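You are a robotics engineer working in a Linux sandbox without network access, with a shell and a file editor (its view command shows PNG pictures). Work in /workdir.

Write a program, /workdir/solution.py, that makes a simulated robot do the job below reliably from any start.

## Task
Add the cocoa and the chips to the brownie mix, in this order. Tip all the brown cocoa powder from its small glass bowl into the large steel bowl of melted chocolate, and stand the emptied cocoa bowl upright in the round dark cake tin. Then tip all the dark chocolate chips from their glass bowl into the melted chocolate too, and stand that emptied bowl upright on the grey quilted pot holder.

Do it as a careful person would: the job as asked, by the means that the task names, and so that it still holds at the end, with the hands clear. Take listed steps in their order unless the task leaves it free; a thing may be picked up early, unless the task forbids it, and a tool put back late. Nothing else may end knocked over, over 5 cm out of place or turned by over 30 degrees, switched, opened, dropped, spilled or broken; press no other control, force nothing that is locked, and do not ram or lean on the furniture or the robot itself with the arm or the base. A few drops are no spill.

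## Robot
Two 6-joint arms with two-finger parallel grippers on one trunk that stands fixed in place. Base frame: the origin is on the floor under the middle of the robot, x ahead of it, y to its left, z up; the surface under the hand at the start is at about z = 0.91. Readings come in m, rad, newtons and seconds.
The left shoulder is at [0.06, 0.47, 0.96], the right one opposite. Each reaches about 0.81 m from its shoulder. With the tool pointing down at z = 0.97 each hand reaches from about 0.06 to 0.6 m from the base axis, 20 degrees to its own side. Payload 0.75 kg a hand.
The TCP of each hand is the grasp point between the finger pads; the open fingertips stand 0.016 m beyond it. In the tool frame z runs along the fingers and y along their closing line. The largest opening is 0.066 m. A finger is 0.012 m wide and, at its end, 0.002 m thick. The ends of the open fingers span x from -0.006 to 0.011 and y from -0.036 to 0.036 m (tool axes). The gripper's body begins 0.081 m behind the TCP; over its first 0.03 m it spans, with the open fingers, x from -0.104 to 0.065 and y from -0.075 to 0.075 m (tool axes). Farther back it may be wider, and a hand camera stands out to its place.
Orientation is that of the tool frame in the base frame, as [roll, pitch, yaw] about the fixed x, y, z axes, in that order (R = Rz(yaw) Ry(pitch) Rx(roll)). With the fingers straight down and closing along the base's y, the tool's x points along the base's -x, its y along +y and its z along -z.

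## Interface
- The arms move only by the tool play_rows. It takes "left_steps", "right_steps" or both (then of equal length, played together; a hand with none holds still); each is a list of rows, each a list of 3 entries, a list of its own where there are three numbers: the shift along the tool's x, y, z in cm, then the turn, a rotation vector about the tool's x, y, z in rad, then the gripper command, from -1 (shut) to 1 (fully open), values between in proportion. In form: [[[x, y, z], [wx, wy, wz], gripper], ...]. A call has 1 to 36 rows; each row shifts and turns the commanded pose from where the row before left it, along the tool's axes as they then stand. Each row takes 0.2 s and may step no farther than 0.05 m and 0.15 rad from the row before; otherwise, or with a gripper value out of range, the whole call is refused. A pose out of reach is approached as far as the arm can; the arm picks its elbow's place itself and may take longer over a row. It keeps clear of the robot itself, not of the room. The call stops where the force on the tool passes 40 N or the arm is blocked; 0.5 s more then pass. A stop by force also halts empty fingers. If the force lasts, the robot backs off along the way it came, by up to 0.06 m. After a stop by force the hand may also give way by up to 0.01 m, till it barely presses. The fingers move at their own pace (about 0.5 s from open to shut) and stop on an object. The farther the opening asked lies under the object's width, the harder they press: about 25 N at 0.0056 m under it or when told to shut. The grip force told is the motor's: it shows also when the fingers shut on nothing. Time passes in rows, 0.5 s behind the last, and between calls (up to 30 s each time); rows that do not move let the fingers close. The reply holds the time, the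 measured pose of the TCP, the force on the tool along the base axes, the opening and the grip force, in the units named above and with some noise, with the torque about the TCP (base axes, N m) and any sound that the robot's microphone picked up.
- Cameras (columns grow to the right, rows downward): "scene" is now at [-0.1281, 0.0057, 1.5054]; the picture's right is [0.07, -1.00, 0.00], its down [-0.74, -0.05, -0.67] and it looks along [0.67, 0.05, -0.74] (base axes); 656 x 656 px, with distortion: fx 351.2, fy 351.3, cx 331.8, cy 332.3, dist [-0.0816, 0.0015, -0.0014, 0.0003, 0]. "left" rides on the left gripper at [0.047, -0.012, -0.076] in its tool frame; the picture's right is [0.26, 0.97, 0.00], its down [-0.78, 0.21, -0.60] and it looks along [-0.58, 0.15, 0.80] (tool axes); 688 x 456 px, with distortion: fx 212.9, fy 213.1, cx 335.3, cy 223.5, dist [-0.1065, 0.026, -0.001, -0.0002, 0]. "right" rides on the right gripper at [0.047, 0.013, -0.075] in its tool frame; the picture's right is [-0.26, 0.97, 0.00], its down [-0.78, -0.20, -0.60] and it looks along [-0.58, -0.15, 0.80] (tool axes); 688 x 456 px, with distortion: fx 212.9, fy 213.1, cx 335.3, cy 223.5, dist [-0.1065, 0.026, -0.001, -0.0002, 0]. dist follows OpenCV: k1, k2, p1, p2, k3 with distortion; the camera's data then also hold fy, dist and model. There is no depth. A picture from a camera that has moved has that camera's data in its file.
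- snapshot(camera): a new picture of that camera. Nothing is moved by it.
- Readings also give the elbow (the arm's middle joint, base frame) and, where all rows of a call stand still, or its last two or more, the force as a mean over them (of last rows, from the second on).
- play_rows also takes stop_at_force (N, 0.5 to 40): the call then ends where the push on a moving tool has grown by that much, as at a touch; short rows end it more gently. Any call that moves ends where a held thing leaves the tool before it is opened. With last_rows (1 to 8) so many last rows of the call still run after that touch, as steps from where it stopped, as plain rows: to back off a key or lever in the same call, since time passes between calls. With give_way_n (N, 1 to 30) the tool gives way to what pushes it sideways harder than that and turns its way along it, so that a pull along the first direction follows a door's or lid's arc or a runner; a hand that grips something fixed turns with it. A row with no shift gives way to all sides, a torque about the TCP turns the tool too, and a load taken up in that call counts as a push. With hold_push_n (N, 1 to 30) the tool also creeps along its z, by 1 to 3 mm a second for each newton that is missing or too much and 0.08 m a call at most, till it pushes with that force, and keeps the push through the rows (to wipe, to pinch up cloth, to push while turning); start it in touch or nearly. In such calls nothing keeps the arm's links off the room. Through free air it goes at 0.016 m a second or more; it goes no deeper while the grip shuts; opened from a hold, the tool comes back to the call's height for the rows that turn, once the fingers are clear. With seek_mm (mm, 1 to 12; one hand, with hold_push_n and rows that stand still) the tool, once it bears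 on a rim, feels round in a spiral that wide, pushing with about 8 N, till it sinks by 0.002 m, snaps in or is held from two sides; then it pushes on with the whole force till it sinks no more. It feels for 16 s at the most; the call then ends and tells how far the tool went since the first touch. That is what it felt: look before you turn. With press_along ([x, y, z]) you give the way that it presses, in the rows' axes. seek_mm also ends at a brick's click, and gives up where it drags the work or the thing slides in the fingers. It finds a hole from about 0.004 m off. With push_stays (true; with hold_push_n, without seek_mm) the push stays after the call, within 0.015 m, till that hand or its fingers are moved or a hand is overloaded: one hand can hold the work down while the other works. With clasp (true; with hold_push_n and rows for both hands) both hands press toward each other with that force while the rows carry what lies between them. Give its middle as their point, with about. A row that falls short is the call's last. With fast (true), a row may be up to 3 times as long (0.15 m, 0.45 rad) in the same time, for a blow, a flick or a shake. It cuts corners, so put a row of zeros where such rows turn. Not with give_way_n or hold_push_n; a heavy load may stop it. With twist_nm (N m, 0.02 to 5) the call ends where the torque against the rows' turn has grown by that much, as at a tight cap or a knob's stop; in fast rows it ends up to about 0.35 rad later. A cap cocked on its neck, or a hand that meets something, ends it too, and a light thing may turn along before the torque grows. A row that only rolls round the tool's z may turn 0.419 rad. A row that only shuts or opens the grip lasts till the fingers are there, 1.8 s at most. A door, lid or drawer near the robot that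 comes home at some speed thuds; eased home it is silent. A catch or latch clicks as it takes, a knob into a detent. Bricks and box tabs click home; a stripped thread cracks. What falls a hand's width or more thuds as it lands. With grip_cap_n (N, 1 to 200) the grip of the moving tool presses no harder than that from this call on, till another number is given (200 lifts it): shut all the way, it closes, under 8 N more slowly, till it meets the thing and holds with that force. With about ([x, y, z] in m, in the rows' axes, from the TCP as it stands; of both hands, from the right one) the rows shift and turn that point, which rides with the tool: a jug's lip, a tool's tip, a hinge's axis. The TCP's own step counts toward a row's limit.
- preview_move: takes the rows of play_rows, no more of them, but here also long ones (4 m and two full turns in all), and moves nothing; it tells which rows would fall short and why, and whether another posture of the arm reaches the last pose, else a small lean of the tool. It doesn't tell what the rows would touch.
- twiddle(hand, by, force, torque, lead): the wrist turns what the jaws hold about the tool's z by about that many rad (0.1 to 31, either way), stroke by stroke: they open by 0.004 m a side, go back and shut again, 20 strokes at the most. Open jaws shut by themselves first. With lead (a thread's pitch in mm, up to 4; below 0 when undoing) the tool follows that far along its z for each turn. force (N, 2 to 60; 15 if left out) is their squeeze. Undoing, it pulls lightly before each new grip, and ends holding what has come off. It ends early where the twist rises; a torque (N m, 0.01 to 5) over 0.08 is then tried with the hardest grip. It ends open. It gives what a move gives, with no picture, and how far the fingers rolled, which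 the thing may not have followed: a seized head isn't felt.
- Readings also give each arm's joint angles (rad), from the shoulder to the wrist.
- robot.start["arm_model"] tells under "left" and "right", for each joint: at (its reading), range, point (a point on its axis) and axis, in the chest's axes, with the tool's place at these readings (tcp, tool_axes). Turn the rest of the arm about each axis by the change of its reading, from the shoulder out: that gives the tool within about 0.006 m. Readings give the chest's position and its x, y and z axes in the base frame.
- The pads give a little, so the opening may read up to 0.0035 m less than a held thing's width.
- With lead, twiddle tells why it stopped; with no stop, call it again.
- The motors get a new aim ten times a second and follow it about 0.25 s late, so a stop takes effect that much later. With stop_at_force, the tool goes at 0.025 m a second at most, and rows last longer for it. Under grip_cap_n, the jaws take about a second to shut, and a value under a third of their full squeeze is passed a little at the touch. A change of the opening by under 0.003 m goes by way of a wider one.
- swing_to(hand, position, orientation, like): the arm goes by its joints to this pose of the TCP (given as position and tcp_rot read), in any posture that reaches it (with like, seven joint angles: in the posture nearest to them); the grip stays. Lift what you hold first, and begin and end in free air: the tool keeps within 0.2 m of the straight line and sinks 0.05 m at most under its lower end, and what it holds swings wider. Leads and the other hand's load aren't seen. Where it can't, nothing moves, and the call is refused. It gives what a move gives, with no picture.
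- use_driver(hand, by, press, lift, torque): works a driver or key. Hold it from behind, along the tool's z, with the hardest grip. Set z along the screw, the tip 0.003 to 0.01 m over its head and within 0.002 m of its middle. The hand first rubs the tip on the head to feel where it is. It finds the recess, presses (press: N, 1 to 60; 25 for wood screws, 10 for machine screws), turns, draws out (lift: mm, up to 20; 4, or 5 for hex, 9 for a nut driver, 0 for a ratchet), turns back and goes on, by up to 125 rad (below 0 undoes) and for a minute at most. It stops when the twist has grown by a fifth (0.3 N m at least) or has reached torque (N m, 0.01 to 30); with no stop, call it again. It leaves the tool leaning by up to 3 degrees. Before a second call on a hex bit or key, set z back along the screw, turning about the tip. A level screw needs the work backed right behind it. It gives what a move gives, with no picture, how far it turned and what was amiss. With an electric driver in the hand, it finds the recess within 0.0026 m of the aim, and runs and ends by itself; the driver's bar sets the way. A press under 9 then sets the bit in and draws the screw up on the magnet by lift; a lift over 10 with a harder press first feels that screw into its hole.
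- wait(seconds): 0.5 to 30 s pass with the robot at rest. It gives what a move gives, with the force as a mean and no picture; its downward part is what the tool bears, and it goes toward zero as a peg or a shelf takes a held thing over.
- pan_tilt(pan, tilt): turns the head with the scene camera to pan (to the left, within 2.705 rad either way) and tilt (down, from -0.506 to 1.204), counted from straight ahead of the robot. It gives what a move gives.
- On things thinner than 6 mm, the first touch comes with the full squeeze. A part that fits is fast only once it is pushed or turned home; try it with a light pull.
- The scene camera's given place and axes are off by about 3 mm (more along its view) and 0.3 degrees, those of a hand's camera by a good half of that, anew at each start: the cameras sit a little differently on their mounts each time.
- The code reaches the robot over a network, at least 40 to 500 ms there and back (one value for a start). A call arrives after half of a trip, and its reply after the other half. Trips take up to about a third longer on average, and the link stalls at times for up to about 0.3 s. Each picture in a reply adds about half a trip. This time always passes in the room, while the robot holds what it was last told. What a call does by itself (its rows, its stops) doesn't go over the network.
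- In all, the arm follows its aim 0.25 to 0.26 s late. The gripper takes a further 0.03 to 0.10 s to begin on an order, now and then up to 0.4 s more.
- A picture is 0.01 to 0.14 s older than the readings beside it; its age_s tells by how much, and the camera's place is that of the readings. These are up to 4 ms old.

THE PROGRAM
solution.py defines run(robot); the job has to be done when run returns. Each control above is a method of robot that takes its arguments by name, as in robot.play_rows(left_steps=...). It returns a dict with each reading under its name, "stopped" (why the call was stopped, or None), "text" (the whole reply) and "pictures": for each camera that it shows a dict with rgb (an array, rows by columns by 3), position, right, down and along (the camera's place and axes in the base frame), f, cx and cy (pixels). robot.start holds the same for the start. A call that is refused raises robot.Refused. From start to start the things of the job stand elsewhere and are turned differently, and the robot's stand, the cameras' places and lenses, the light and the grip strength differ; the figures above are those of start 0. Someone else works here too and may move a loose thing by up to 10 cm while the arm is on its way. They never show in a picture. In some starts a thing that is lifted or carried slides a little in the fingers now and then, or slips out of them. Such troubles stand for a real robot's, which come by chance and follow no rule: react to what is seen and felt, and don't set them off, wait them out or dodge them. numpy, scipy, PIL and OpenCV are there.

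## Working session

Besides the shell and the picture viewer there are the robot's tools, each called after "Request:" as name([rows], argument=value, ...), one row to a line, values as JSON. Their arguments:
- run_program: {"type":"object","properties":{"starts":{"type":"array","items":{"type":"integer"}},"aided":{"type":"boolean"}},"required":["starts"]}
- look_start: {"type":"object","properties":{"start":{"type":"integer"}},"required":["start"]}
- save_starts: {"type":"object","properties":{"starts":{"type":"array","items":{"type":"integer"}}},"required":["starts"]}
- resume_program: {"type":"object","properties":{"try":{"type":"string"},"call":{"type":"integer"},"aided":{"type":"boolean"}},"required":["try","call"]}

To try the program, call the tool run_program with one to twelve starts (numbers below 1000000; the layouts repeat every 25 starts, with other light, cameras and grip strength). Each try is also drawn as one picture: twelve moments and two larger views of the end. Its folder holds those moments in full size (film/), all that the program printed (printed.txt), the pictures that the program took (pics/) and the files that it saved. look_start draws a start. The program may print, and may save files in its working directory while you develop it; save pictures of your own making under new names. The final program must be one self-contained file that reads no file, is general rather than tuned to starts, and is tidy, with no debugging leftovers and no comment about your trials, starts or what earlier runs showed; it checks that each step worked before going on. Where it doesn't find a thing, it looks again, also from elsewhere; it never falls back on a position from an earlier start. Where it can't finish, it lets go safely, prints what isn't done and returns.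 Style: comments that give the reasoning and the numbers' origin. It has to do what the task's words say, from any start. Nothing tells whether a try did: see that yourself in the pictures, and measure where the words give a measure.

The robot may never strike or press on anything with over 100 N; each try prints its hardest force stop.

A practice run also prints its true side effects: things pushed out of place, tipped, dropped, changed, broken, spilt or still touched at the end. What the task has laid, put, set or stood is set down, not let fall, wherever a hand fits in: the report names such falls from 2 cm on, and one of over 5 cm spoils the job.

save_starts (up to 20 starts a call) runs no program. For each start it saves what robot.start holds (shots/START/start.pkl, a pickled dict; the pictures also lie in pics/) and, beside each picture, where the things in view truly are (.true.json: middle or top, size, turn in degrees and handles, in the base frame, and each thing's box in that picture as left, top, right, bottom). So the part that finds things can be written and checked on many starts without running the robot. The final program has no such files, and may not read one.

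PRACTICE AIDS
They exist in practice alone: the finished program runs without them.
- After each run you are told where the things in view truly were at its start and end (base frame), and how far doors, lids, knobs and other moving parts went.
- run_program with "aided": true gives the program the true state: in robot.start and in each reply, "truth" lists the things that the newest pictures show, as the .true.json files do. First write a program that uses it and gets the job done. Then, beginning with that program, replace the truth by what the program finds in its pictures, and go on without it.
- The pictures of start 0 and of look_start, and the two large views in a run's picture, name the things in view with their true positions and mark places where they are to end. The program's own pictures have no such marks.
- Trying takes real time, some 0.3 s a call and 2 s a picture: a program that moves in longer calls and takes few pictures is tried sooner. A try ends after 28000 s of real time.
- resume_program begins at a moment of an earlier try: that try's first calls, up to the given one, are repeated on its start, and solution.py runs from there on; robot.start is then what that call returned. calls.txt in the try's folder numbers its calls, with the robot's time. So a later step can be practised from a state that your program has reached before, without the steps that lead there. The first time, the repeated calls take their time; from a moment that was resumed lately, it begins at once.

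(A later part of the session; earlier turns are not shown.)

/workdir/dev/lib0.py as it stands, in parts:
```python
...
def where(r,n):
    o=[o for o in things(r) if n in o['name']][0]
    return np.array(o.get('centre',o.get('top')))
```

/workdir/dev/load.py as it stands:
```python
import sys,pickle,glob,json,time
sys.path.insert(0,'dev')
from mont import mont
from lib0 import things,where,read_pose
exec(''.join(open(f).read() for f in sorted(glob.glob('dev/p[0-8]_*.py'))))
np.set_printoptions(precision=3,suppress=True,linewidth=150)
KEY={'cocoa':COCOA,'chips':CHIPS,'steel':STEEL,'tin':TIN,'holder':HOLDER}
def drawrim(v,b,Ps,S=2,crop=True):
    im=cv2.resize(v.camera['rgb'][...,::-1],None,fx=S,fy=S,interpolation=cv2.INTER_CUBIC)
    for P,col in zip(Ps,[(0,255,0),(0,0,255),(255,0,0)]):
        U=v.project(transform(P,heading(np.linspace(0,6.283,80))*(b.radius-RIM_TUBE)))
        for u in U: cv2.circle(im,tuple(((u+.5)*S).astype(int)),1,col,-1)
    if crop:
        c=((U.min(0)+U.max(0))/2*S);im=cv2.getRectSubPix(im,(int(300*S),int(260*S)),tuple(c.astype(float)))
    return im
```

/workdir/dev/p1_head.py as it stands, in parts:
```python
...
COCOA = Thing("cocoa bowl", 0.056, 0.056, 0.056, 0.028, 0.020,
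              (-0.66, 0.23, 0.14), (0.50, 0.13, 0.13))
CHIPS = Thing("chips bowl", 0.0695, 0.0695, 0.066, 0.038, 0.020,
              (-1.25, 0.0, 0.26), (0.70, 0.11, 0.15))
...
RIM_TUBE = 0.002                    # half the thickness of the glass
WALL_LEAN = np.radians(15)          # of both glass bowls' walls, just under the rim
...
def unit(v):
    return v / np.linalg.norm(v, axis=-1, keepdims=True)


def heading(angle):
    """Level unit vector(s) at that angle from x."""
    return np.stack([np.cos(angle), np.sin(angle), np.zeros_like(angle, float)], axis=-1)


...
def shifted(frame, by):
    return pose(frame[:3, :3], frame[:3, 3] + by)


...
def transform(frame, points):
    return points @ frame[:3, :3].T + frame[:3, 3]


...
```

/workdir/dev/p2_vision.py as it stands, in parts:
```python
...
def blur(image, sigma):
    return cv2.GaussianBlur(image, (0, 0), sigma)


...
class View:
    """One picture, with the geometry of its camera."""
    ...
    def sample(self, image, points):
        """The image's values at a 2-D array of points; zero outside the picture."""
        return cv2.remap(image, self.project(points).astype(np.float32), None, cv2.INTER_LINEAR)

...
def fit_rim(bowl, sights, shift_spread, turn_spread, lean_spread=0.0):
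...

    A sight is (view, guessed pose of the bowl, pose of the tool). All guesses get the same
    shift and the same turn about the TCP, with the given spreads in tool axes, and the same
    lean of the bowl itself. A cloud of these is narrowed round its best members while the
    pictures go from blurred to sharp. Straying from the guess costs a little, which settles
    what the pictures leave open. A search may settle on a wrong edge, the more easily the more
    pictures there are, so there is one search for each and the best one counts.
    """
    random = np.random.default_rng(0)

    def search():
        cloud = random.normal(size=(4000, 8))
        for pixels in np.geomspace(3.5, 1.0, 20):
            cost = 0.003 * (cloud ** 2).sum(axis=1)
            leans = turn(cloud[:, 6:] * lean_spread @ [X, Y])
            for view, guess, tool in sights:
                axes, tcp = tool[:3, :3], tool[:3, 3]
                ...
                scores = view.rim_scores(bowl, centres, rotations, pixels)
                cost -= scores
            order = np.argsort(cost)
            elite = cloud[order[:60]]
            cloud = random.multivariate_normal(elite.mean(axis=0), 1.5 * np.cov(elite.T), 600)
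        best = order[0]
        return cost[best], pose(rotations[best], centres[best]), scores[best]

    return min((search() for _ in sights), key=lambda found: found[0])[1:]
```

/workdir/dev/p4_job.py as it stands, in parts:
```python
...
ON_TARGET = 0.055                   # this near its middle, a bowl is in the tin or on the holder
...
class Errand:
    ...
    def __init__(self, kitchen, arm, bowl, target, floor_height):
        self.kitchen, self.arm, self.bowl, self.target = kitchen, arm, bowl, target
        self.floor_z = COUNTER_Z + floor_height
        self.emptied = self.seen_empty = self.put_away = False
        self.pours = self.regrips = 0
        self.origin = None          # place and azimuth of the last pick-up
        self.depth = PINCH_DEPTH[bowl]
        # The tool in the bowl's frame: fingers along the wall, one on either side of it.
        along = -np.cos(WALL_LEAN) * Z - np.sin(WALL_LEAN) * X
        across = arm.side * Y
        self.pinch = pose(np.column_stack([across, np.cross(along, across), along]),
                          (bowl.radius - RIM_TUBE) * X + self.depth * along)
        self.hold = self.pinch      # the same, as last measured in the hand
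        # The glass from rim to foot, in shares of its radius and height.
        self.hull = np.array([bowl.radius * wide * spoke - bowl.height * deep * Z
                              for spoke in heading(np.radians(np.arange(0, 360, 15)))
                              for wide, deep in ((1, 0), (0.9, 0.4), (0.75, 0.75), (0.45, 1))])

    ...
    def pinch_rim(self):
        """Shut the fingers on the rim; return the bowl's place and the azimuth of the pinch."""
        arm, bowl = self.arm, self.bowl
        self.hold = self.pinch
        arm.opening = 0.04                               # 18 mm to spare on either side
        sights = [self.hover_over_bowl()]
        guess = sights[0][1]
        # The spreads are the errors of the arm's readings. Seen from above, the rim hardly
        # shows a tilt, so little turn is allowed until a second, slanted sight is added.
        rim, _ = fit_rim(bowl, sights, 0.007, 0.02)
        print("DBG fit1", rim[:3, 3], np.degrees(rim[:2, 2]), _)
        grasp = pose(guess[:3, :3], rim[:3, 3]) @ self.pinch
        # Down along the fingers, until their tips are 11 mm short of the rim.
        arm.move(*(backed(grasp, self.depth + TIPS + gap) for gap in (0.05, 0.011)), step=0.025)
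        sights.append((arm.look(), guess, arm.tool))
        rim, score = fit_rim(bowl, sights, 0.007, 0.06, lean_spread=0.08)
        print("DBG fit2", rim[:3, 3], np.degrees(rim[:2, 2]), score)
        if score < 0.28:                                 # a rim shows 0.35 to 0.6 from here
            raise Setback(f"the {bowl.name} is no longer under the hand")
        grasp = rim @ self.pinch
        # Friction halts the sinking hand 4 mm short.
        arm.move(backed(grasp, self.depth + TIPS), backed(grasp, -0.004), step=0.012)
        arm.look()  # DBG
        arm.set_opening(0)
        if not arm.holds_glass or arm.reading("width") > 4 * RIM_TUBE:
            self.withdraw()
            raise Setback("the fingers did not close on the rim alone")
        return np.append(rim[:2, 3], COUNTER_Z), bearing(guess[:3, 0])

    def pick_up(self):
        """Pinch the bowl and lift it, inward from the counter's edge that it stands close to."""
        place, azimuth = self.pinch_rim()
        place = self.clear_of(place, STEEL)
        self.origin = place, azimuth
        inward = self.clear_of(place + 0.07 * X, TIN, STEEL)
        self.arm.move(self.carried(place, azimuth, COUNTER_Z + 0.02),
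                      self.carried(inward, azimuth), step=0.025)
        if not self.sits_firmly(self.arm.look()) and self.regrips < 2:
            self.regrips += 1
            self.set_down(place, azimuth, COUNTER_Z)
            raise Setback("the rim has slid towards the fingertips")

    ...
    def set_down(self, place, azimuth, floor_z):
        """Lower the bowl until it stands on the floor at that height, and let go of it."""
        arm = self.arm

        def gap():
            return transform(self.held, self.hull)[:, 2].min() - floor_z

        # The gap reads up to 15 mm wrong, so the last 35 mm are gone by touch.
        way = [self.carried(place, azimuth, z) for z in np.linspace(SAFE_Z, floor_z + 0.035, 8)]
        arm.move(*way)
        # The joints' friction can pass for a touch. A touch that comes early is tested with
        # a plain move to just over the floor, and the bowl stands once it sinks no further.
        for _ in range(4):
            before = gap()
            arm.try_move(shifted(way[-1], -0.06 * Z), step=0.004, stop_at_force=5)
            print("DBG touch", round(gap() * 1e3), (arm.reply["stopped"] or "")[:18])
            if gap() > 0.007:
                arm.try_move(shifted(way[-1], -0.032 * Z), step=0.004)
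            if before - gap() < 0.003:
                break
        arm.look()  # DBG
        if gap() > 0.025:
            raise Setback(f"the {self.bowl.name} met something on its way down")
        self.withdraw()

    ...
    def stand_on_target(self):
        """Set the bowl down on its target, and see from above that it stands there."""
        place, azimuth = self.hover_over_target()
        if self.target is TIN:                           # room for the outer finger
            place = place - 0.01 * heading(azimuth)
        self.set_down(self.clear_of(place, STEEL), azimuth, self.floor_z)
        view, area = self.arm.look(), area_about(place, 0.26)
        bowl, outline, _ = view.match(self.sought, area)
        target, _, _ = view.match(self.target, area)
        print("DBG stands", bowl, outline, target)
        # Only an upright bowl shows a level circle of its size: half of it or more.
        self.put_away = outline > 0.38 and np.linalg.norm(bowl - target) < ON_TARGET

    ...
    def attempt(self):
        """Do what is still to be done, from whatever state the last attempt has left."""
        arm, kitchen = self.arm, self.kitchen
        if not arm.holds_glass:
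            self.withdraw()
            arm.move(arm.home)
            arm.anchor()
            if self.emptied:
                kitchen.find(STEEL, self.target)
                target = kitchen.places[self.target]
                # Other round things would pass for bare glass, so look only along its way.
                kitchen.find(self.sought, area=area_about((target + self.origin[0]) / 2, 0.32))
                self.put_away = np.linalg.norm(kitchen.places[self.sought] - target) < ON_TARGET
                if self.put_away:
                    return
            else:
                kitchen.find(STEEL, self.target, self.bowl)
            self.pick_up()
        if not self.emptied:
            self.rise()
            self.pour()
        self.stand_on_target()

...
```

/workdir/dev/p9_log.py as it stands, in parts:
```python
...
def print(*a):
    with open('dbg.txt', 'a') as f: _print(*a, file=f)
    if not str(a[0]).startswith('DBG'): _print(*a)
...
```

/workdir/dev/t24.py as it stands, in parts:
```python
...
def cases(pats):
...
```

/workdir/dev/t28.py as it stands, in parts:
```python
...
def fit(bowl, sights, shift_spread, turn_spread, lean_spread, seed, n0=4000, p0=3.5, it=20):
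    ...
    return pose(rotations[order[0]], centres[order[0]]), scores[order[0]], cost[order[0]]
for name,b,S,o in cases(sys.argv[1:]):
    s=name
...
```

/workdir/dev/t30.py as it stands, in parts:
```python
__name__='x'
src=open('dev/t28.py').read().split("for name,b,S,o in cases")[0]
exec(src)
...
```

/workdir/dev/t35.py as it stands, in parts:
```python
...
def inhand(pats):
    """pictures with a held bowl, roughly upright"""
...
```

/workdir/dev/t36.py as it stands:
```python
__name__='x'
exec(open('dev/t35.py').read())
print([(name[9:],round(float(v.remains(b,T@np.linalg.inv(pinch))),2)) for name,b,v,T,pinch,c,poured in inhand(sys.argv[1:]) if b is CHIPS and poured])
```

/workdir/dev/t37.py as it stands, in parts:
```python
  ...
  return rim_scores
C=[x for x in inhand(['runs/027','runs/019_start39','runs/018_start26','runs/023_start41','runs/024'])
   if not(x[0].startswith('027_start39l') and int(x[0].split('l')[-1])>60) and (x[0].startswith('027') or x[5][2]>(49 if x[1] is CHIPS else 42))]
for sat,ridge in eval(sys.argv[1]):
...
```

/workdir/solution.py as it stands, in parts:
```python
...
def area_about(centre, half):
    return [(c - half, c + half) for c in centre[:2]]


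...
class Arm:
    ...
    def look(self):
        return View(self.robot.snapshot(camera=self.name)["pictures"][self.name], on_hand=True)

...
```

View /workdir/view/a.png

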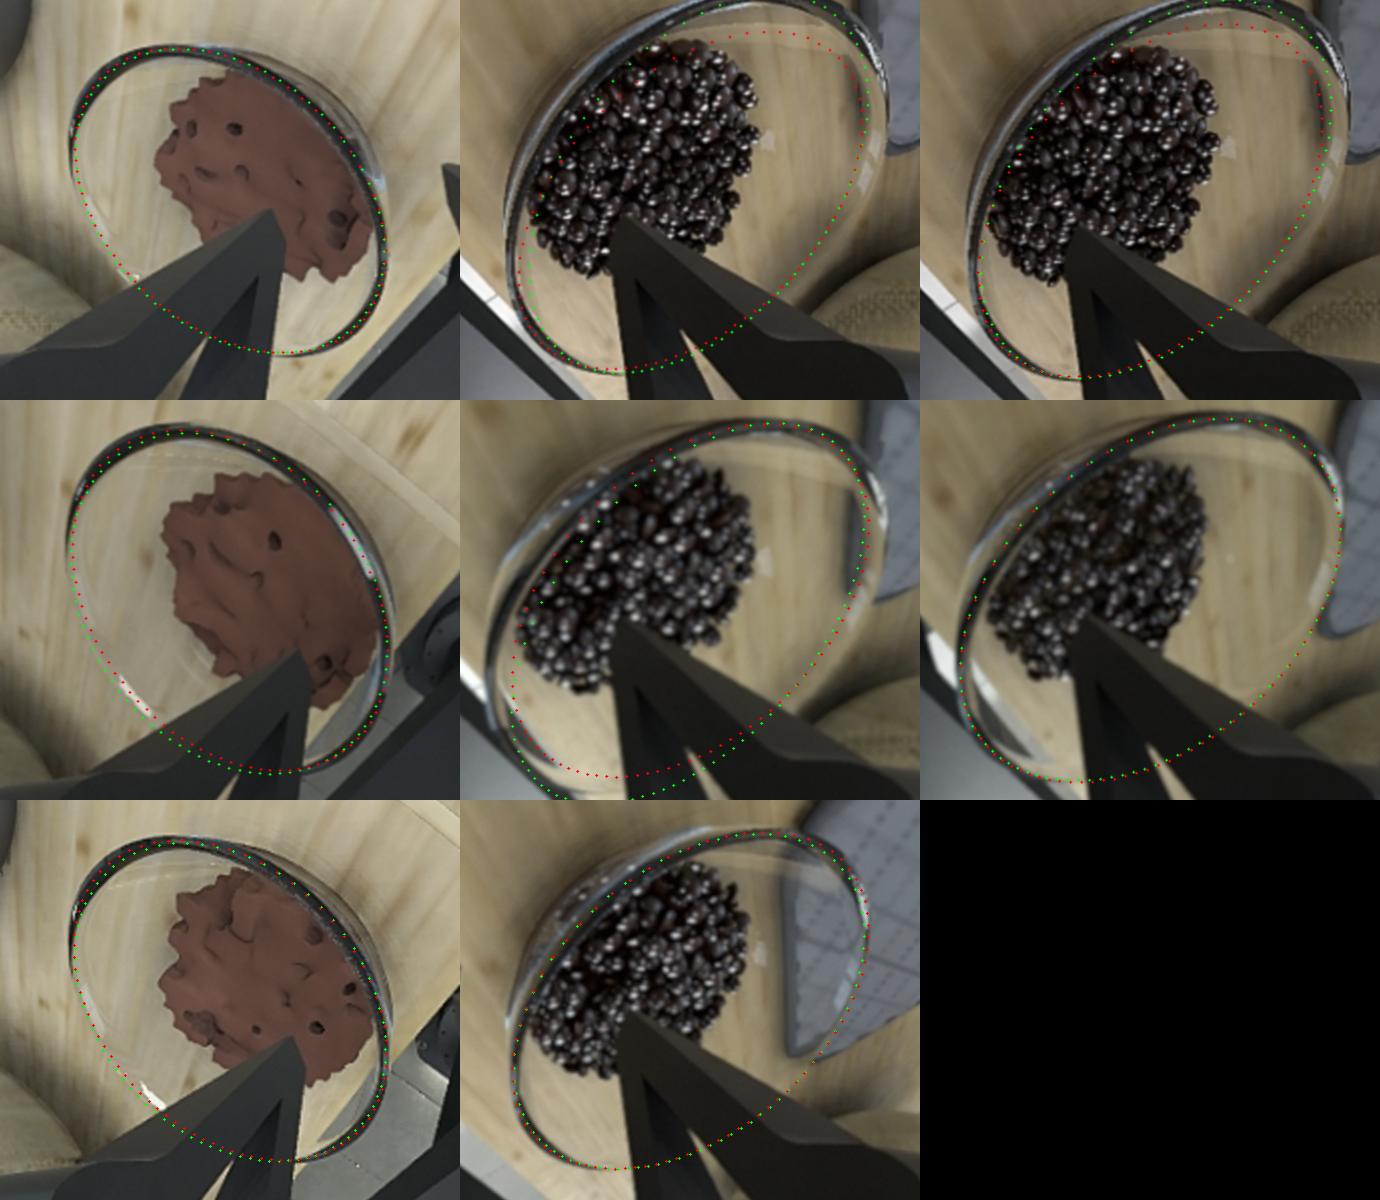

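```bash
cd /workdir && cat > dev/t39.py <<'E'
__name__='x'
exec(open('dev/t28.py').read().split("for name,b,S,o in cases")[0])
import os
def mk(arc=1,bright=0,sat=.35,n=96,mask=0):
  def rim_scores(self, bowl, centres, rotations, pixels):
        spokes = heading(np.linspace(0, 2 * np.pi, n, endpoint=False))
        outward = spokes @ rotations.transpose(0, 2, 1)
        mouth = rotations[:, None, :, 2]
        points = centres[:, None] + (bowl.radius - RIM_TUBE) * outward
        rays = points - self.position
        wall = outward * np.cos(WALL_LEAN) - mouth * np.sin(WALL_LEAN)
        to_air = unit(np.cross(rays, np.cross(mouth, outward)))
        inside=np.sign((wall * rays).sum(axis=-1, keepdims=True))
        to_air *= inside
        step = pixels * np.linalg.norm(rays, axis=-1, keepdims=True) / self.camera["f"]
        image = blur(self.log_rgb[..., 1], 0.6 * pixels)
        air, glass = (self.sample(image, points + to_air * (RIM_TUBE + side * step)) for side in (1, -1))
        s=np.tanh((air - glass) / sat)
        s=s.reshape(len(s),-1,arc).mean(axis=2)
        if bright:
            return np.maximum(s,-bright*s*(inside[:,::arc,0]>0)).mean(axis=1)
        return np.maximum(s,0).mean(axis=1)
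  return rim_scores
if os.path.exists('/tmp/C.pkl'): C=[(n,CHIPS if k else COCOA,[(View(p,1),g,t) for p,g,t in S]) for n,k,S in pickle.load(open('/tmp/C.pkl','rb'))]
else:
    C=[(n,b,S) for n,b,S,o in cases(['runs/027','runs/028'])]
    pickle.dump([(n,b is CHIPS,[(v.camera,g,t) for v,g,t in S]) for n,b,S in C],open('/tmp/C.pkl','wb'))
if sys.argv[1]=='label':
    View.rim_scores=mk(4);L={};ims=[]
    for name,b,S in C:
        if b is not CHIPS: continue
        rim,sc,c=min((fit(b,S[1:],.009,.08,.0,s) for s in range(10)),key=lambda x:x[2])
        j=min((fit(b,S,.007,.06,.08,s) for s in range(4)),key=lambda x:x[2])
        L[name]=rim
        e=lambda rim:((transform(rim,b.radius*X)-transform(S[1][1],b.radius*X))*1e3).round()
        print(name[9:],'%.2f'%sc,e(rim),np.degrees(rim[:2,2]).round(),'| %.2f'%j[1],e(j[0]),np.degrees(j[0][:2,2]).round())
        im=drawrim(S[1][0],b,[rim,j[0]],S=1.4)[30:330,50:370].copy();cv2.putText(im,name[9:],(5,20),0,.6,(0,255,255),2);ims.append(im)
    pickle.dump(L,open('/tmp/L.pkl','wb'))
    while len(ims)%6: ims.append(ims[0]*0)
    cv2.imwrite('view/a.png',np.vstack([np.hstack(ims[i:i+6]) for i in range(0,len(ims),6)]))
E
python3 dev/t39.py label
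```

```text
10l35 0.42 [-14.  -9.  -6.] [14. -5.] | 0.41 [-1.  5. -1.] [-3.  4.]
18l35 0.48 [-13.  -6. -15.] [-1. -3.] | 0.39 [-11.   0.  -6.] [-7. -3.]
26l35 0.51 [-4.  1. -3.] [ 1. -1.] | 0.49 [-4.  1. -4.] [1. 1.]
38l35 0.46 [9. 9. 2.] [2. 0.] | 0.43 [3. 2. 0.] [2. 2.]
39l35 0.47 [-2.  6.  3.] [2. 2.] | 0.42 [ 2.  7. -7.] [1. 9.]
41l35 0.36 [-9. -6. -7.] [-1.  9.] | 0.36 [ 3. -2. 11.] [12. -7.]
44l35 0.43 [-5. -4. -4.] [ 2. -2.] | 0.44 [-3. -4. -7.] [1. 0.]
8l35 0.47 [ 1.  1. -5.] [-4.  4.] | 0.45 [ 1.  2. -3.] [-3.  1.]
50l35 0.53 [-1. -4. -9.] [-3.  6.] | 0.48 [ 0. -1. -6.] [0. 2.]
51l35 0.50 [-4. -1. -3.] [ 1. -0.] | 0.50 [-4. -1. -4.] [1. 1.]
52l35 0.48 [-3. -2. -9.] [2. 3.] | 0.47 [-2. -2. -9.] [2. 4.]
52l46 0.48 [-2. -1. -8.] [2. 2.] | 0.48 [ 1.  0. -9.] [2. 3.]
53l35 0.45 [ -7.  -3. -10.] [-4. -6.] | 0.38 [-7.  0. -2.] [ 0. -1.]
53l46 0.41 [-8. -0. -3.] [ 0. -5.] | 0.37 [-7. -1. -5.] [-1.  1.]
54l35 0.42 [ 4.  5. -7.] [-2.  7.] | 0.34 [ -3.   3. -10.] [-7.  6.]
55l37 0.51 [-6. -4. -3.] [ 2. -1.] | 0.51 [-4. -3. -3.] [ 2. -1.]
56l35 0.45 [ 6.  4. -8.] [-3.  6.] | 0.45 [ 2.  2. -4.] [2. 2.]
58l35 0.42 [ 2. -3. -8.] [-6.  9.] | 0.48 [-1. -3. -6.] [-3.  2.]
59l35 0.46 [10. 10. -1.] [4. 2.] | 0.44 [ 8.  8. -2.] [5. 3.]
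60l35 0.39 [-10.  -7.  -7.] [15. -4.] | 0.37 [-1.  5. -3.] [-2.  3.]
61l37 0.46 [ 8. 10. -0.] [3. 2.] | 0.44 [ 8. 10. -1.] [3. 3.]
62l35 0.46 [-10. -11.  -7.] [ 1. -3.] | 0.42 [-6. -8. -9.] [-1. -1.]
```

View /workdir/view/a.png

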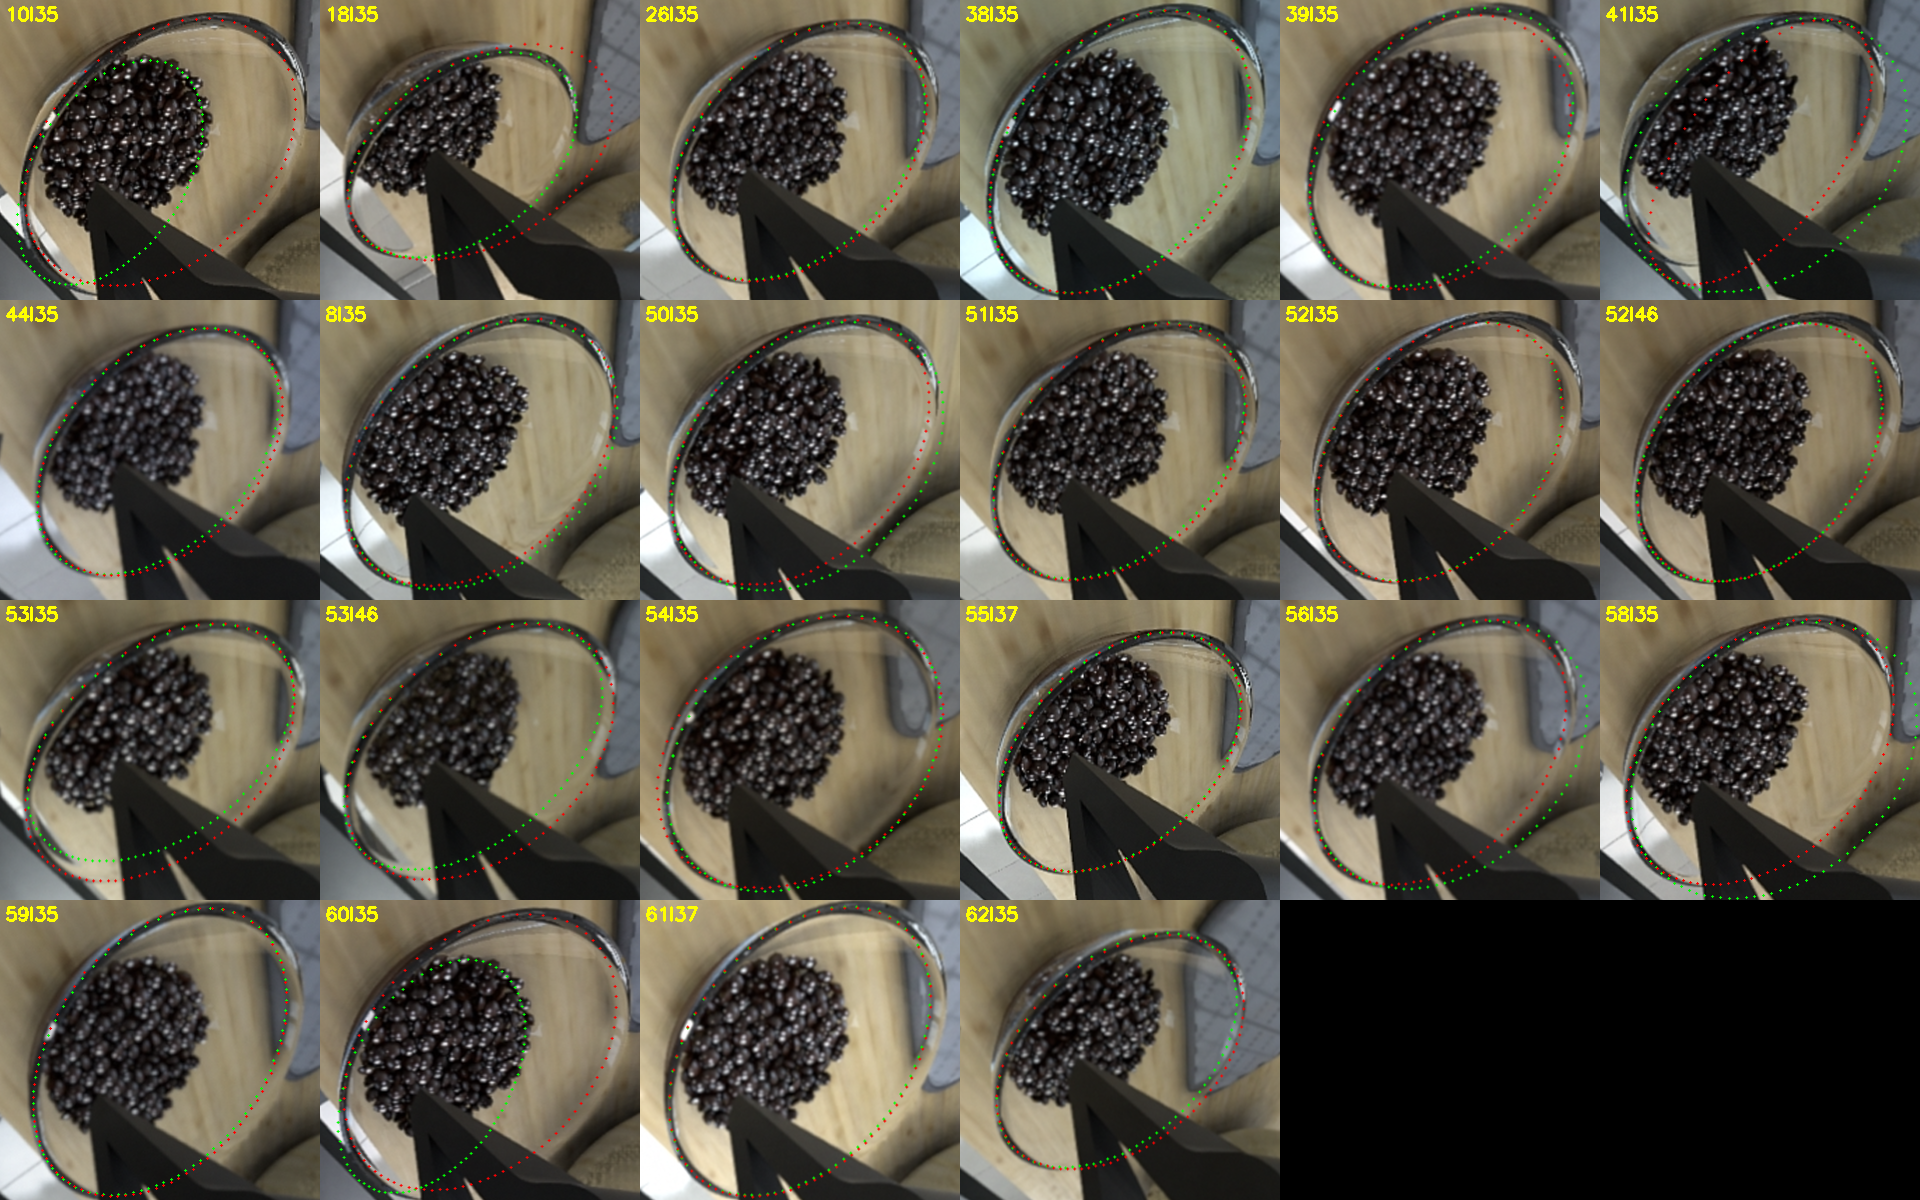

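```bash
cd /workdir && cat > dev/t40.py <<'E'
import sys;A=sys.argv[1:];sys.argv=['','']
exec(open('dev/t39.py').read())
def mkl(arc=4,w=.002,sat=.35,satb=.2,edge=0,n=96):
  def rim_scores(self, bowl, centres, rotations, pixels):
        spokes = heading(np.linspace(0, 2 * np.pi, n, endpoint=False))
        outward = spokes @ rotations.transpose(0, 2, 1)
        mouth = rotations[:, None, :, 2]
        points = centres[:, None] + (bowl.radius - RIM_TUBE) * outward
        rays = points - self.position
        wall = outward * np.cos(WALL_LEAN) - mouth * np.sin(WALL_LEAN)
        to_air = unit(np.cross(rays, np.cross(mouth, outward)))
        inside=np.sign((wall * rays).sum(axis=-1, keepdims=True))
        to_air *= inside
        step = pixels * np.linalg.norm(rays, axis=-1, keepdims=True) / self.camera["f"]
        image = blur(self.log_rgb[..., 1], 0.6 * pixels)
        air,glass,mid,far=(self.sample(image, points + to_air * o).reshape(len(points),-1,arc).mean(axis=2) for o in (RIM_TUBE+step,RIM_TUBE-step,0,-RIM_TUBE-w-step))
        dark=np.maximum(np.tanh((np.minimum(air,far)-glass)/sat),0)*(1-edge)+edge*np.maximum(np.tanh((air-glass)/sat),0)
        bright=np.tanh((mid-np.maximum(air,far))/satb)*(inside[:,::arc,0]>0)
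        return np.maximum(dark,bright).mean(axis=1)
  return rim_scores
if A:
  ims=[]
  for name,b,S in C:
    if b is not CHIPS: continue
    P=[];s=name[9:]
    for v in eval(A[0]):
        View.rim_scores=mkl(**v)
        r=[fit(b,S,.007,.06,.08,s) for s in range(3)];j=min(r,key=lambda x:x[2]);P.append(j[0])
        e=lambda rim:((transform(rim,b.radius*X)-transform(S[1][1],b.radius*X))*1e3).round()
        s+=' | %.2f %s %s bad%d'%(j[1],e(j[0]),np.degrees(j[0][:2,2]).round(),sum(np.linalg.norm(e(x[0])-e(j[0]))>4 for x in r))
    print(s.replace('. ',' ').replace('.]',']'))
    im=drawrim(S[1][0],b,P,S=1.4)[30:330,50:370].copy();cv2.putText(im,name[9:],(5,20),0,.6,(0,255,255),2);ims.append(im)
  while len(ims)%6: ims.append(ims[0]*0)
  cv2.imwrite('view/a.png',np.vstack([np.hstack(ims[i:i+6]) for i in range(0,len(ims),6)]))
E
python3 dev/t40.py "[{},dict(edge=.5)]"
```

```text
10l35 | 0.60 [ 1  8 -1] [-3  5] bad0 | 0.60 [ 1  7 -1] [-3  5] bad0
18l35 | 0.50 [-13  -5 -15] [-1 -3] bad0 | 0.48 [ -9  -3 -14] [-1 -3] bad1
26l35 | 0.52 [-3  0 -6] [-0  2] bad0 | 0.55 [-3  1 -6] [-0  2] bad0
38l35 | 0.52 [ 3  2 -0] [1 3] bad0 | 0.55 [ 3  2 -1] [1 3] bad0
39l35 | 0.51 [-3  4 -1] [-0  5] bad0 | 0.52 [-3  4 -1] [-0  5] bad0
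41l35 | 0.44 [-5 -1 -4] [ 3 -1] bad0 | 0.51 [-7 -1 -3] [ 3 -1] bad0
44l35 | 0.51 [-3 -4 -7] [1 0] bad0 | 0.53 [-3 -4 -7] [1 0] bad0
8l35 | 0.43 [ 1  1 -3] [-2  1] bad1 | 0.50 [ 4  5 -3] [-0  1] bad1
50l35 | 0.58 [ 0 -1 -6] [-0  2] bad0 | 0.60 [ 0 -1 -6] [-0  2] bad0
51l35 | 0.52 [-3 -1 -5] [-1  1] bad0 | 0.54 [-3 -1 -6] [-1  2] bad0
52l35 | 0.56 [-4 -1 -6] [1 3] bad0 | 0.58 [-2  0 -6] [-0  2] bad0
52l46 | 0.56 [-4 -3 -6] [-1  2] bad0 | 0.57 [-3 -1 -6] [-0  2] bad0
53l35 | 0.43 [-6  2 -2] [-0  0] bad0 | 0.44 [-6  2 -2] [-0  0] bad0
53l46 | 0.46 [-4 -1 -9] [-3  1] bad1 | 0.44 [-6 -1 -4] [1 1] bad0
54l35 | 0.47 [ 1  4 -5] [-0  3] bad0 | 0.48 [-1  1 -5] [-0  3] bad1
55l37 | 0.58 [-6 -5 -4] [1 0] bad0 | 0.59 [-6 -5 -4] [1 0] bad0
56l35 | 0.48 [ 1  1 -4] [1 2] bad0 | 0.51 [ 2  2 -4] [2 2] bad0
58l35 | 0.49 [ 1 -1 -6] [-2  2] bad0 | 0.50 [ 1 -1 -6] [-2  2] bad0
59l35 | 0.42 [ 3  0 -7] [-1  3] bad1 | 0.40 [ 8  7 -3] [4 3] bad0
60l35 | 0.49 [-4  1 -3] [-4  3] bad2 | 0.51 [  0  -0 -15] [-7  6] bad0
61l37 | 0.43 [ 0  1 -1] [-0  2] bad1 | 0.40 [ 6  7 -1] [3 4] bad0
62l35 | 0.49 [-3 -5 -8] [-1 -2] bad2 | 0.44 [ -5 -10  -7] [-2 -6] bad0
```

View /workdir/view/a.png

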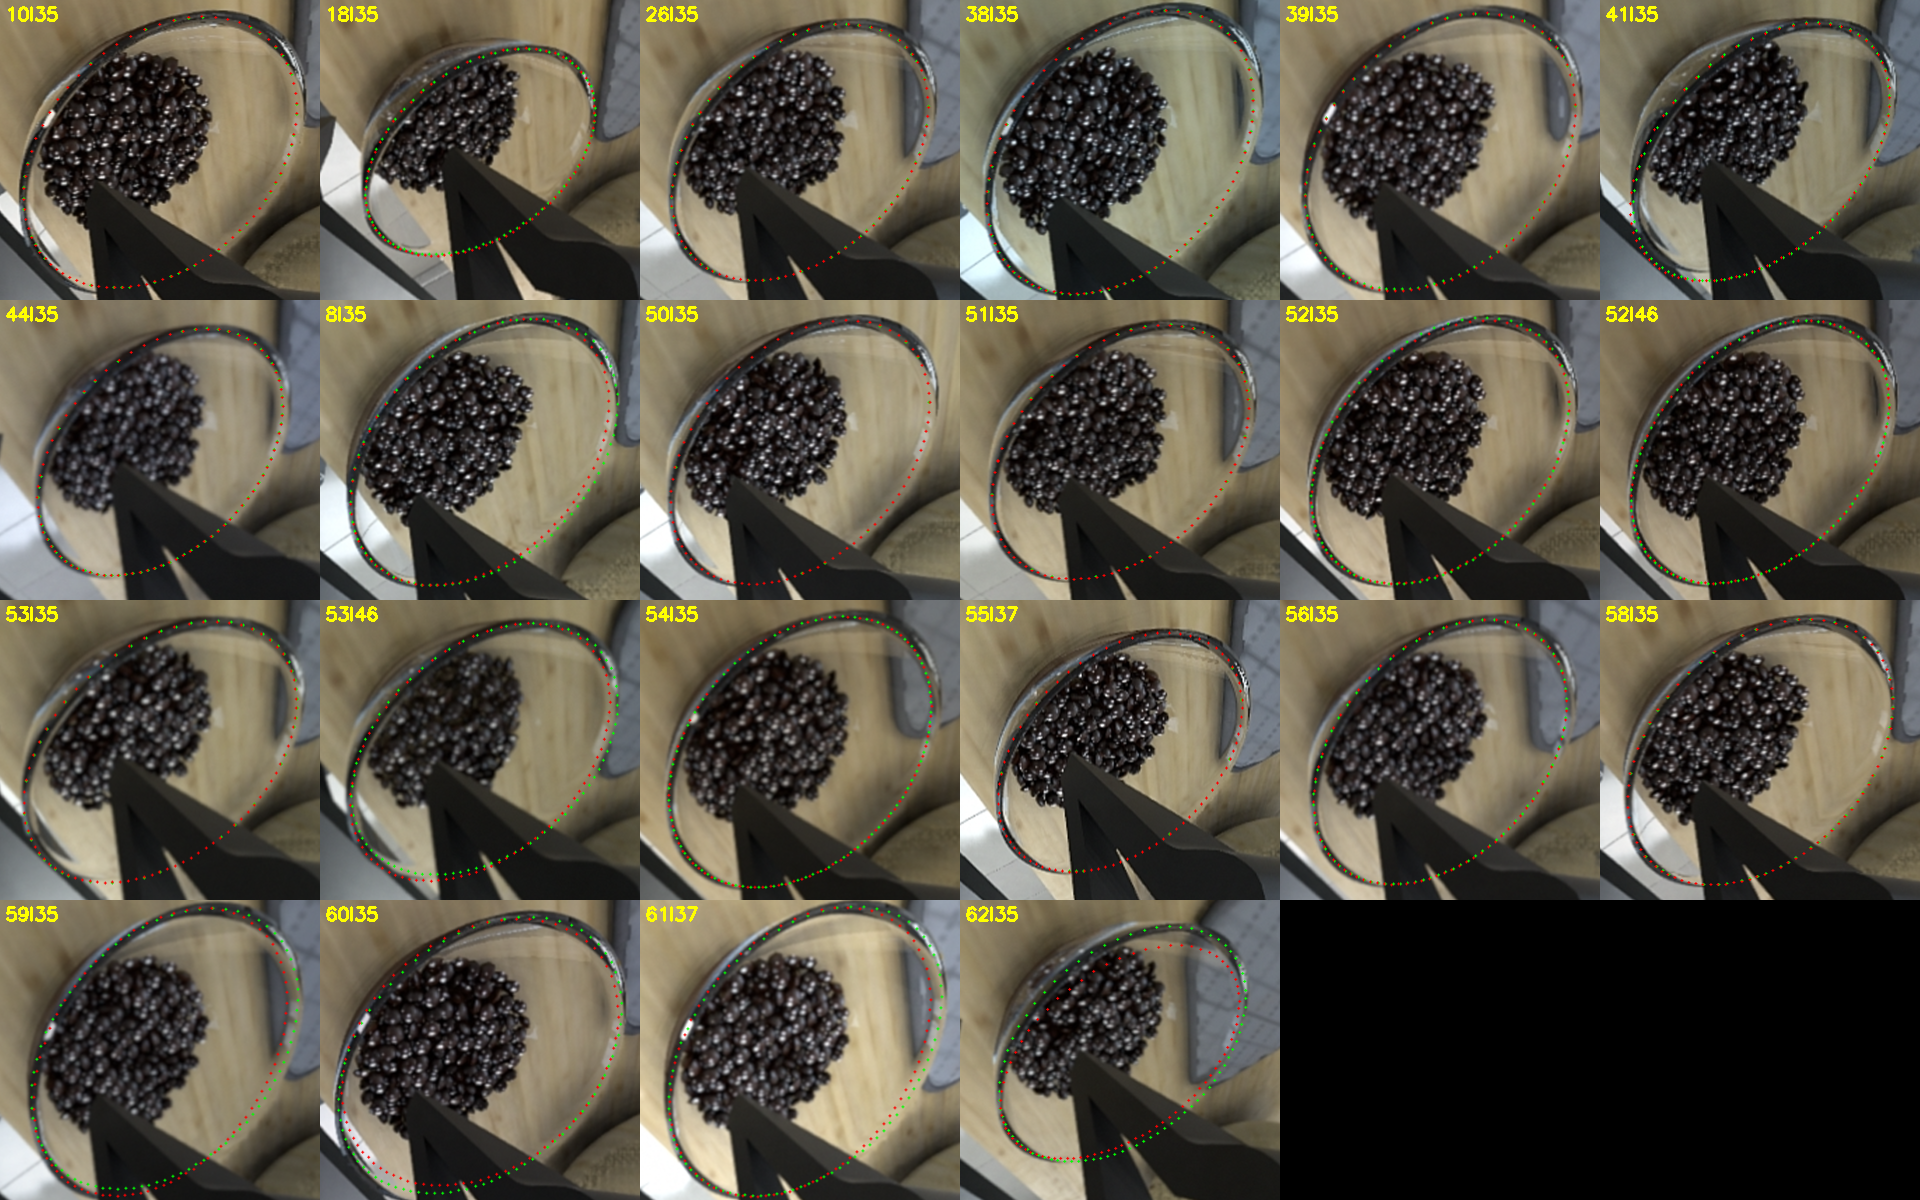

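```bash
cd /workdir && cp dev/p2_vision.py dev/old_p2_028.txt && python3 - <<'E'
def rep(p,a,b):
    s=open(p).read();assert s.count(a)==1,a;open(p,'w').write(s.replace(a,b))
p='dev/p2_vision.py';s=open(p).read()
rep(p,s[s.index("    def rim_scores("):s.index("    random = np.random.default_rng(0)")],'''    def rim_scores(self, bowl, centres, rotations, pixels):
        """For many poses of a glass bowl: how well the picture shows its rim there.

        The rim shows as a dark line, whose sharp edge is the one towards the air. Where the
        wall is seen from inside, it may glint as a bright line instead. Plain steps, such as
        the edges of the fingers or the contents, do not count.
        """
        spokes = heading(np.linspace(0, 2 * np.pi, 96, endpoint=False))
        outward = spokes @ rotations.transpose(0, 2, 1)
        mouth = rotations[:, None, :, 2]
        points = centres[:, None] + (bowl.radius - RIM_TUBE) * outward
        rays = points - self.position
        wall = outward * np.cos(WALL_LEAN) - mouth * np.sin(WALL_LEAN)
        from_inside = (wall * rays).sum(axis=-1) > 0
        to_air = unit(np.cross(rays, np.cross(mouth, outward)))
        to_air *= np.where(from_inside, 1, -1)[..., None]
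        step = pixels * np.linalg.norm(rays, axis=-1, keepdims=True) / self.camera["f"]
        image = blur(self.log_rgb[..., 1], 0.6 * pixels)
        # Means over four neighbouring spokes even out the speckle of the chips.
        air, edge, middle, beyond = (
            self.sample(image, points + offset * to_air).reshape(len(points), -1, 4).mean(axis=2)
            for offset in (RIM_TUBE + step, RIM_TUBE - step, 0, -2 * RIM_TUBE - step))
        # Each contrast is divided by that of a line that is plain to the eye.
        dark = (np.minimum(air, beyond) - edge) / 0.35
        bright = (middle - np.maximum(air, beyond)) / 0.2 * from_inside[:, ::4]
        return np.tanh(np.maximum(dark, bright).clip(0)).mean(axis=1)


def fit_rim(bowl, sights, shift_spread, turn_spread, lean_spread=0.0, searches=1):
    """Pose of a glass bowl as the last sight shows it, and the share of its rim seen there.

    A sight is (view, guessed pose of the bowl, pose of the tool). All guesses get the same
    shift and the same turn about the TCP, with the given spreads in tool axes, and the same
    lean of the bowl itself. A cloud of these is narrowed round its best members while the
    pictures go from blurred to sharp. Straying from the guess costs a little, which settles
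    what the pictures leave open. A search may settle on a wrong line; of several, the best
    one counts.
    """
''')
rep(p,"search() for _ in sights","search() for _ in range(searches)")
rep('dev/p4_job.py',"lean_spread=0.08)","lean_spread=0.08, searches=5)")
E
cat > dev/t41.py <<'E'
import sys;A=sys.argv[1:];sys.argv=['','']
if A[0]=='a':
  exec(open('dev/t39.py').read())
  C2=[c for c in C if c[1] is COCOA]+[(n,b,S) for n,b,S,o in cases(['runs/019_start39','runs/018_start26'])]
  for name,b,S in C2:
    t=time.process_time();rim,sc=fit_rim(b,S,.007,.06,.08,3);t=time.process_time()-t
    r1,s1=fit_rim(b,S[:1],.007,.02)
    off=[fit_rim(b,[S[0],(S[1][0],shifted(S[1][1],d),S[1][2])],.007,.06,.08,1)[1] for d in (.05*X,-.05*Y)]
    e=((transform(rim,b.radius*X)-transform(S[1][1],b.radius*X))*1e3).round()
    print(('%s %.2f z%.0f | %.2f %s %s off %.2f %.2f'%(name[9:],s1,(r1-S[0][1])[2,3]*1e3,sc,e,np.degrees(rim[:2,2]).round(),*off)).replace('. ',' ').replace('.]',']'))
  print(t)
else:
  __name__='x'
  exec(open('dev/t35.py').read())
  C=[x for x in inhand(['runs/027','runs/028','runs/019_start39','runs/018_start26','runs/023_start41','runs/024'])
   if not(x[0].startswith('027_start39l') and int(x[0].split('l')[-1])>60) and (x[0][:3]>='027' or x[5][2]>(49 if x[1] is CHIPS else 42))]
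  E=[];Sc=[];D=[]
  for name,b,v,T,pinch,c,poured in C:
        F=T@np.linalg.inv(pinch)
        rim,sc=max((fit_rim(b,[(v,shifted(F,sl*T[:3,2]),T)],(0.003, 0.001, 0.005), (0.05, 0.12, 0.03)) for sl in (0,.012,.024)),key=lambda x:x[1])
        E.append(transform(np.linalg.inv(T)@rim,-(b.height/2-.002)*Z)*1e3-c);Sc.append(sc);D.append(((np.linalg.inv(rim)@T)[2,3]-pinch[2,3])*1e3)
  E=np.array(E);print('std',E.std(0).round(1),'score',np.percentile(Sc,[0,10,50]).round(2),np.round(Sc[:7],2),'\n ez',' '.join('%.0f'%z for z in E[:,2]),'\n slide',' '.join('%.0f'%z for z in D))
E
python3 dev/t41.py b > /tmp/b.txt 2>&1 & python3 dev/t41.py a; wait; cat /tmp/b.txt
```

```text
10r4 0.41 z-4 | 0.63 [-3  4 -8] [2 1] off 0.16 0.13
18r4 0.69 z-2 | 0.54 [ 3  3 -2] [ 2 -3] off 0.13 0.13
26r4 0.66 z2 | 0.62 [-4  0 -7] [-1 -1] off 0.05 0.08
38r4 0.64 z2 | 0.61 [-6  0 -3] [-0  0] off 0.02 0.06
39r4 0.58 z-0 | 0.55 [-13   1  -8] [-1  1] off 0.05 0.09
41r4 0.29 z1 | 0.52 [-0 -1 -2] [ 1 -0] off 0.27 0.11
44r4 0.57 z0 | 0.53 [-6  1 -4] [-0  1] off 0.07 0.07
8r4 0.71 z-4 | 0.54 [ 0 -2 -6] [-1 -1] off 0.08 0.05
50r4 0.65 z-2 | 0.58 [ 1 -2 -4] [ 0 -2] off 0.08 0.14
51r4 0.58 z-1 | 0.56 [-6 -0 -7] [-1 -0] off 0.05 0.09
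52r4 0.68 z-1 | 0.55 [-2 -2 -0] [ 0 -1] off 0.04 0.09
53r4 0.73 z-7 | 0.51 [-4 -9 -4] [-2 -3] off 0.12 0.17
54r4 0.55 z-3 | 0.54 [-0  1 -3] [ 0 -2] off 0.10 0.08
55r4 0.62 z2 | 0.56 [ 5 -2  0] [ 1 -3] off 0.13 0.12
56r4 0.65 z0 | 0.63 [-3 -0 -6] [-2 -3] off 0.16 0.13
58r4 0.72 z-3 | 0.49 [-1 -3 -3] [ 1 -1] off 0.04 0.06
59r4 0.78 z0 | 0.57 [-1 -8  1] [-1 -2] off 0.23 0.08
60r4 0.46 z-3 | 0.58 [-2  5 -8] [ 2 -0] off 0.16 0.13
61r4 0.68 z-3 | 0.57 [-5 -2 -7] [-2 -3] off 0.08 0.13
62r4 0.71 z-4 | 0.57 [ 0 -2 -6] [-0 -0] off 0.10 0.12
26r3 0.52 z1 | 0.63 [-7 -0 -4] [-3  1] off 0.02 0.11
26r33 0.42 z-0 | 0.60 [-3  3 -2] [-1  3] off 0.12 0.08
26r45 0.55 z1 | 0.61 [-4  1 -7] [-3 -1] off 0.14 0.10
26l65 0.61 z-1 | 0.51 [-2  3 -5] [-1  1] off 0.25 0.16
39r3 0.48 z2 | 0.55 [-11  -3  -8] [-3  2] off 0.02 0.12
39r14 0.37 z2 | 0.51 [-11  -2  -9] [-3 -0] off 0.07 0.12
39l44 0.58 z-0 | 0.48 [-4  3 -0] [-1  4] off 0.27 0.21
39l68 0.50 z2 | 0.59 [-9  3 -8] [-17   2] off 0.23 0.07
39l76 0.56 z1 | 0.59 [-8  3 -9] [-17   3] off 0.22 0.07
39l84 0.53 z2 | 0.58 [-9  2 -8] [-17   2] off 0.23 0.08
39l96 0.57 z7 | 0.61 [-8  7 -7] [-18   2] off 0.16 0.07
3.491352971999987
std [4.4 2.8 5.8] score [0.32 0.4  0.44] [0.48 0.43 0.42 0.4  0.53 0.39 0.42] 
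 ez 7 -12 0 -1 -6 -1 -10 13 8 -4 -9 -5 2 13 7 0 6 2 3 9 19 2 -3 1 4 11 -8 2 -0 6 10 -3 4 2 5 7 1 4 6 -0 7 0 9 4 6 5 5 -1 1 -0 3 2 18 8 7 -1 3 6 5 -0 -3 4 5 6 1 -1 1 1 0 3 -0 0 8 -4 2 1 11 9 -1 -5 -7 -7 2 3 -13 -1 8 5 10 4 
 slide 34 12 28 26 17 27 15 8 2 -3 1 -5 -1 6 5 -3 5 4 5 5 21 4 7 -2 12 14 -10 1 -2 15 27 -8 6 -5 -2 5 -3 -0 3 2 2 -4 4 6 -2 -2 2 -1 -0 -1 4 4 24 9 2 2 -0 5 3 -0 -1 13 12 7 8 2 1 5 -4 -1 -3 -1 14 -2 1 8 2 -1 6 4 4 4 -3 -2 -11 -1 0 -2 2 -2
```

```bash
cd /workdir && python3 - <<'E'
def rep(p,a,b):
    s=open(p).read();assert s.count(a)==1,a;open(p,'w').write(s.replace(a,b))
p='dev/p4_job.py'
rep(p,"        if score < 0.28:                                 # a rim shows 0.35 to 0.6 from here\n","        if score < 0.32:                                 # a rim gives over 0.4, clutter under 0.28\n")
rep(p,"-0.06 * Z), step=0.004, stop_at_force=5","-0.07 * Z), step=0.004, stop_at_force=5")
rep(p,"self.emptied = self.seen_empty = self.put_away = False","self.emptied = self.seen_empty = self.released = self.put_away = False")
rep(p,"""        self.origin = place, azimuth
""","""        self.origin, self.released = (place, azimuth), False
""")
rep(p,"""        view, area = self.arm.look(), area_about(place, 0.26)
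""","""        self.released = True
        view, area = self.arm.look(), area_about(place, 0.26)
""")
rep(p,"""                self.put_away = np.linalg.norm(kitchen.places[self.sought] - target) < ON_TARGET
                if self.put_away:
                    return
""","""                # A bowl that slipped out is taken up again, checked and set down, wherever it is.
                offset = np.linalg.norm(kitchen.places[self.sought] - target)
                if self.released and offset < ON_TARGET:
                    self.put_away = True
                    return
""")
E
cat dev/p[0-9]_*.py > solution.py; python3 -c "import solution"
```

```text
(no output)
```

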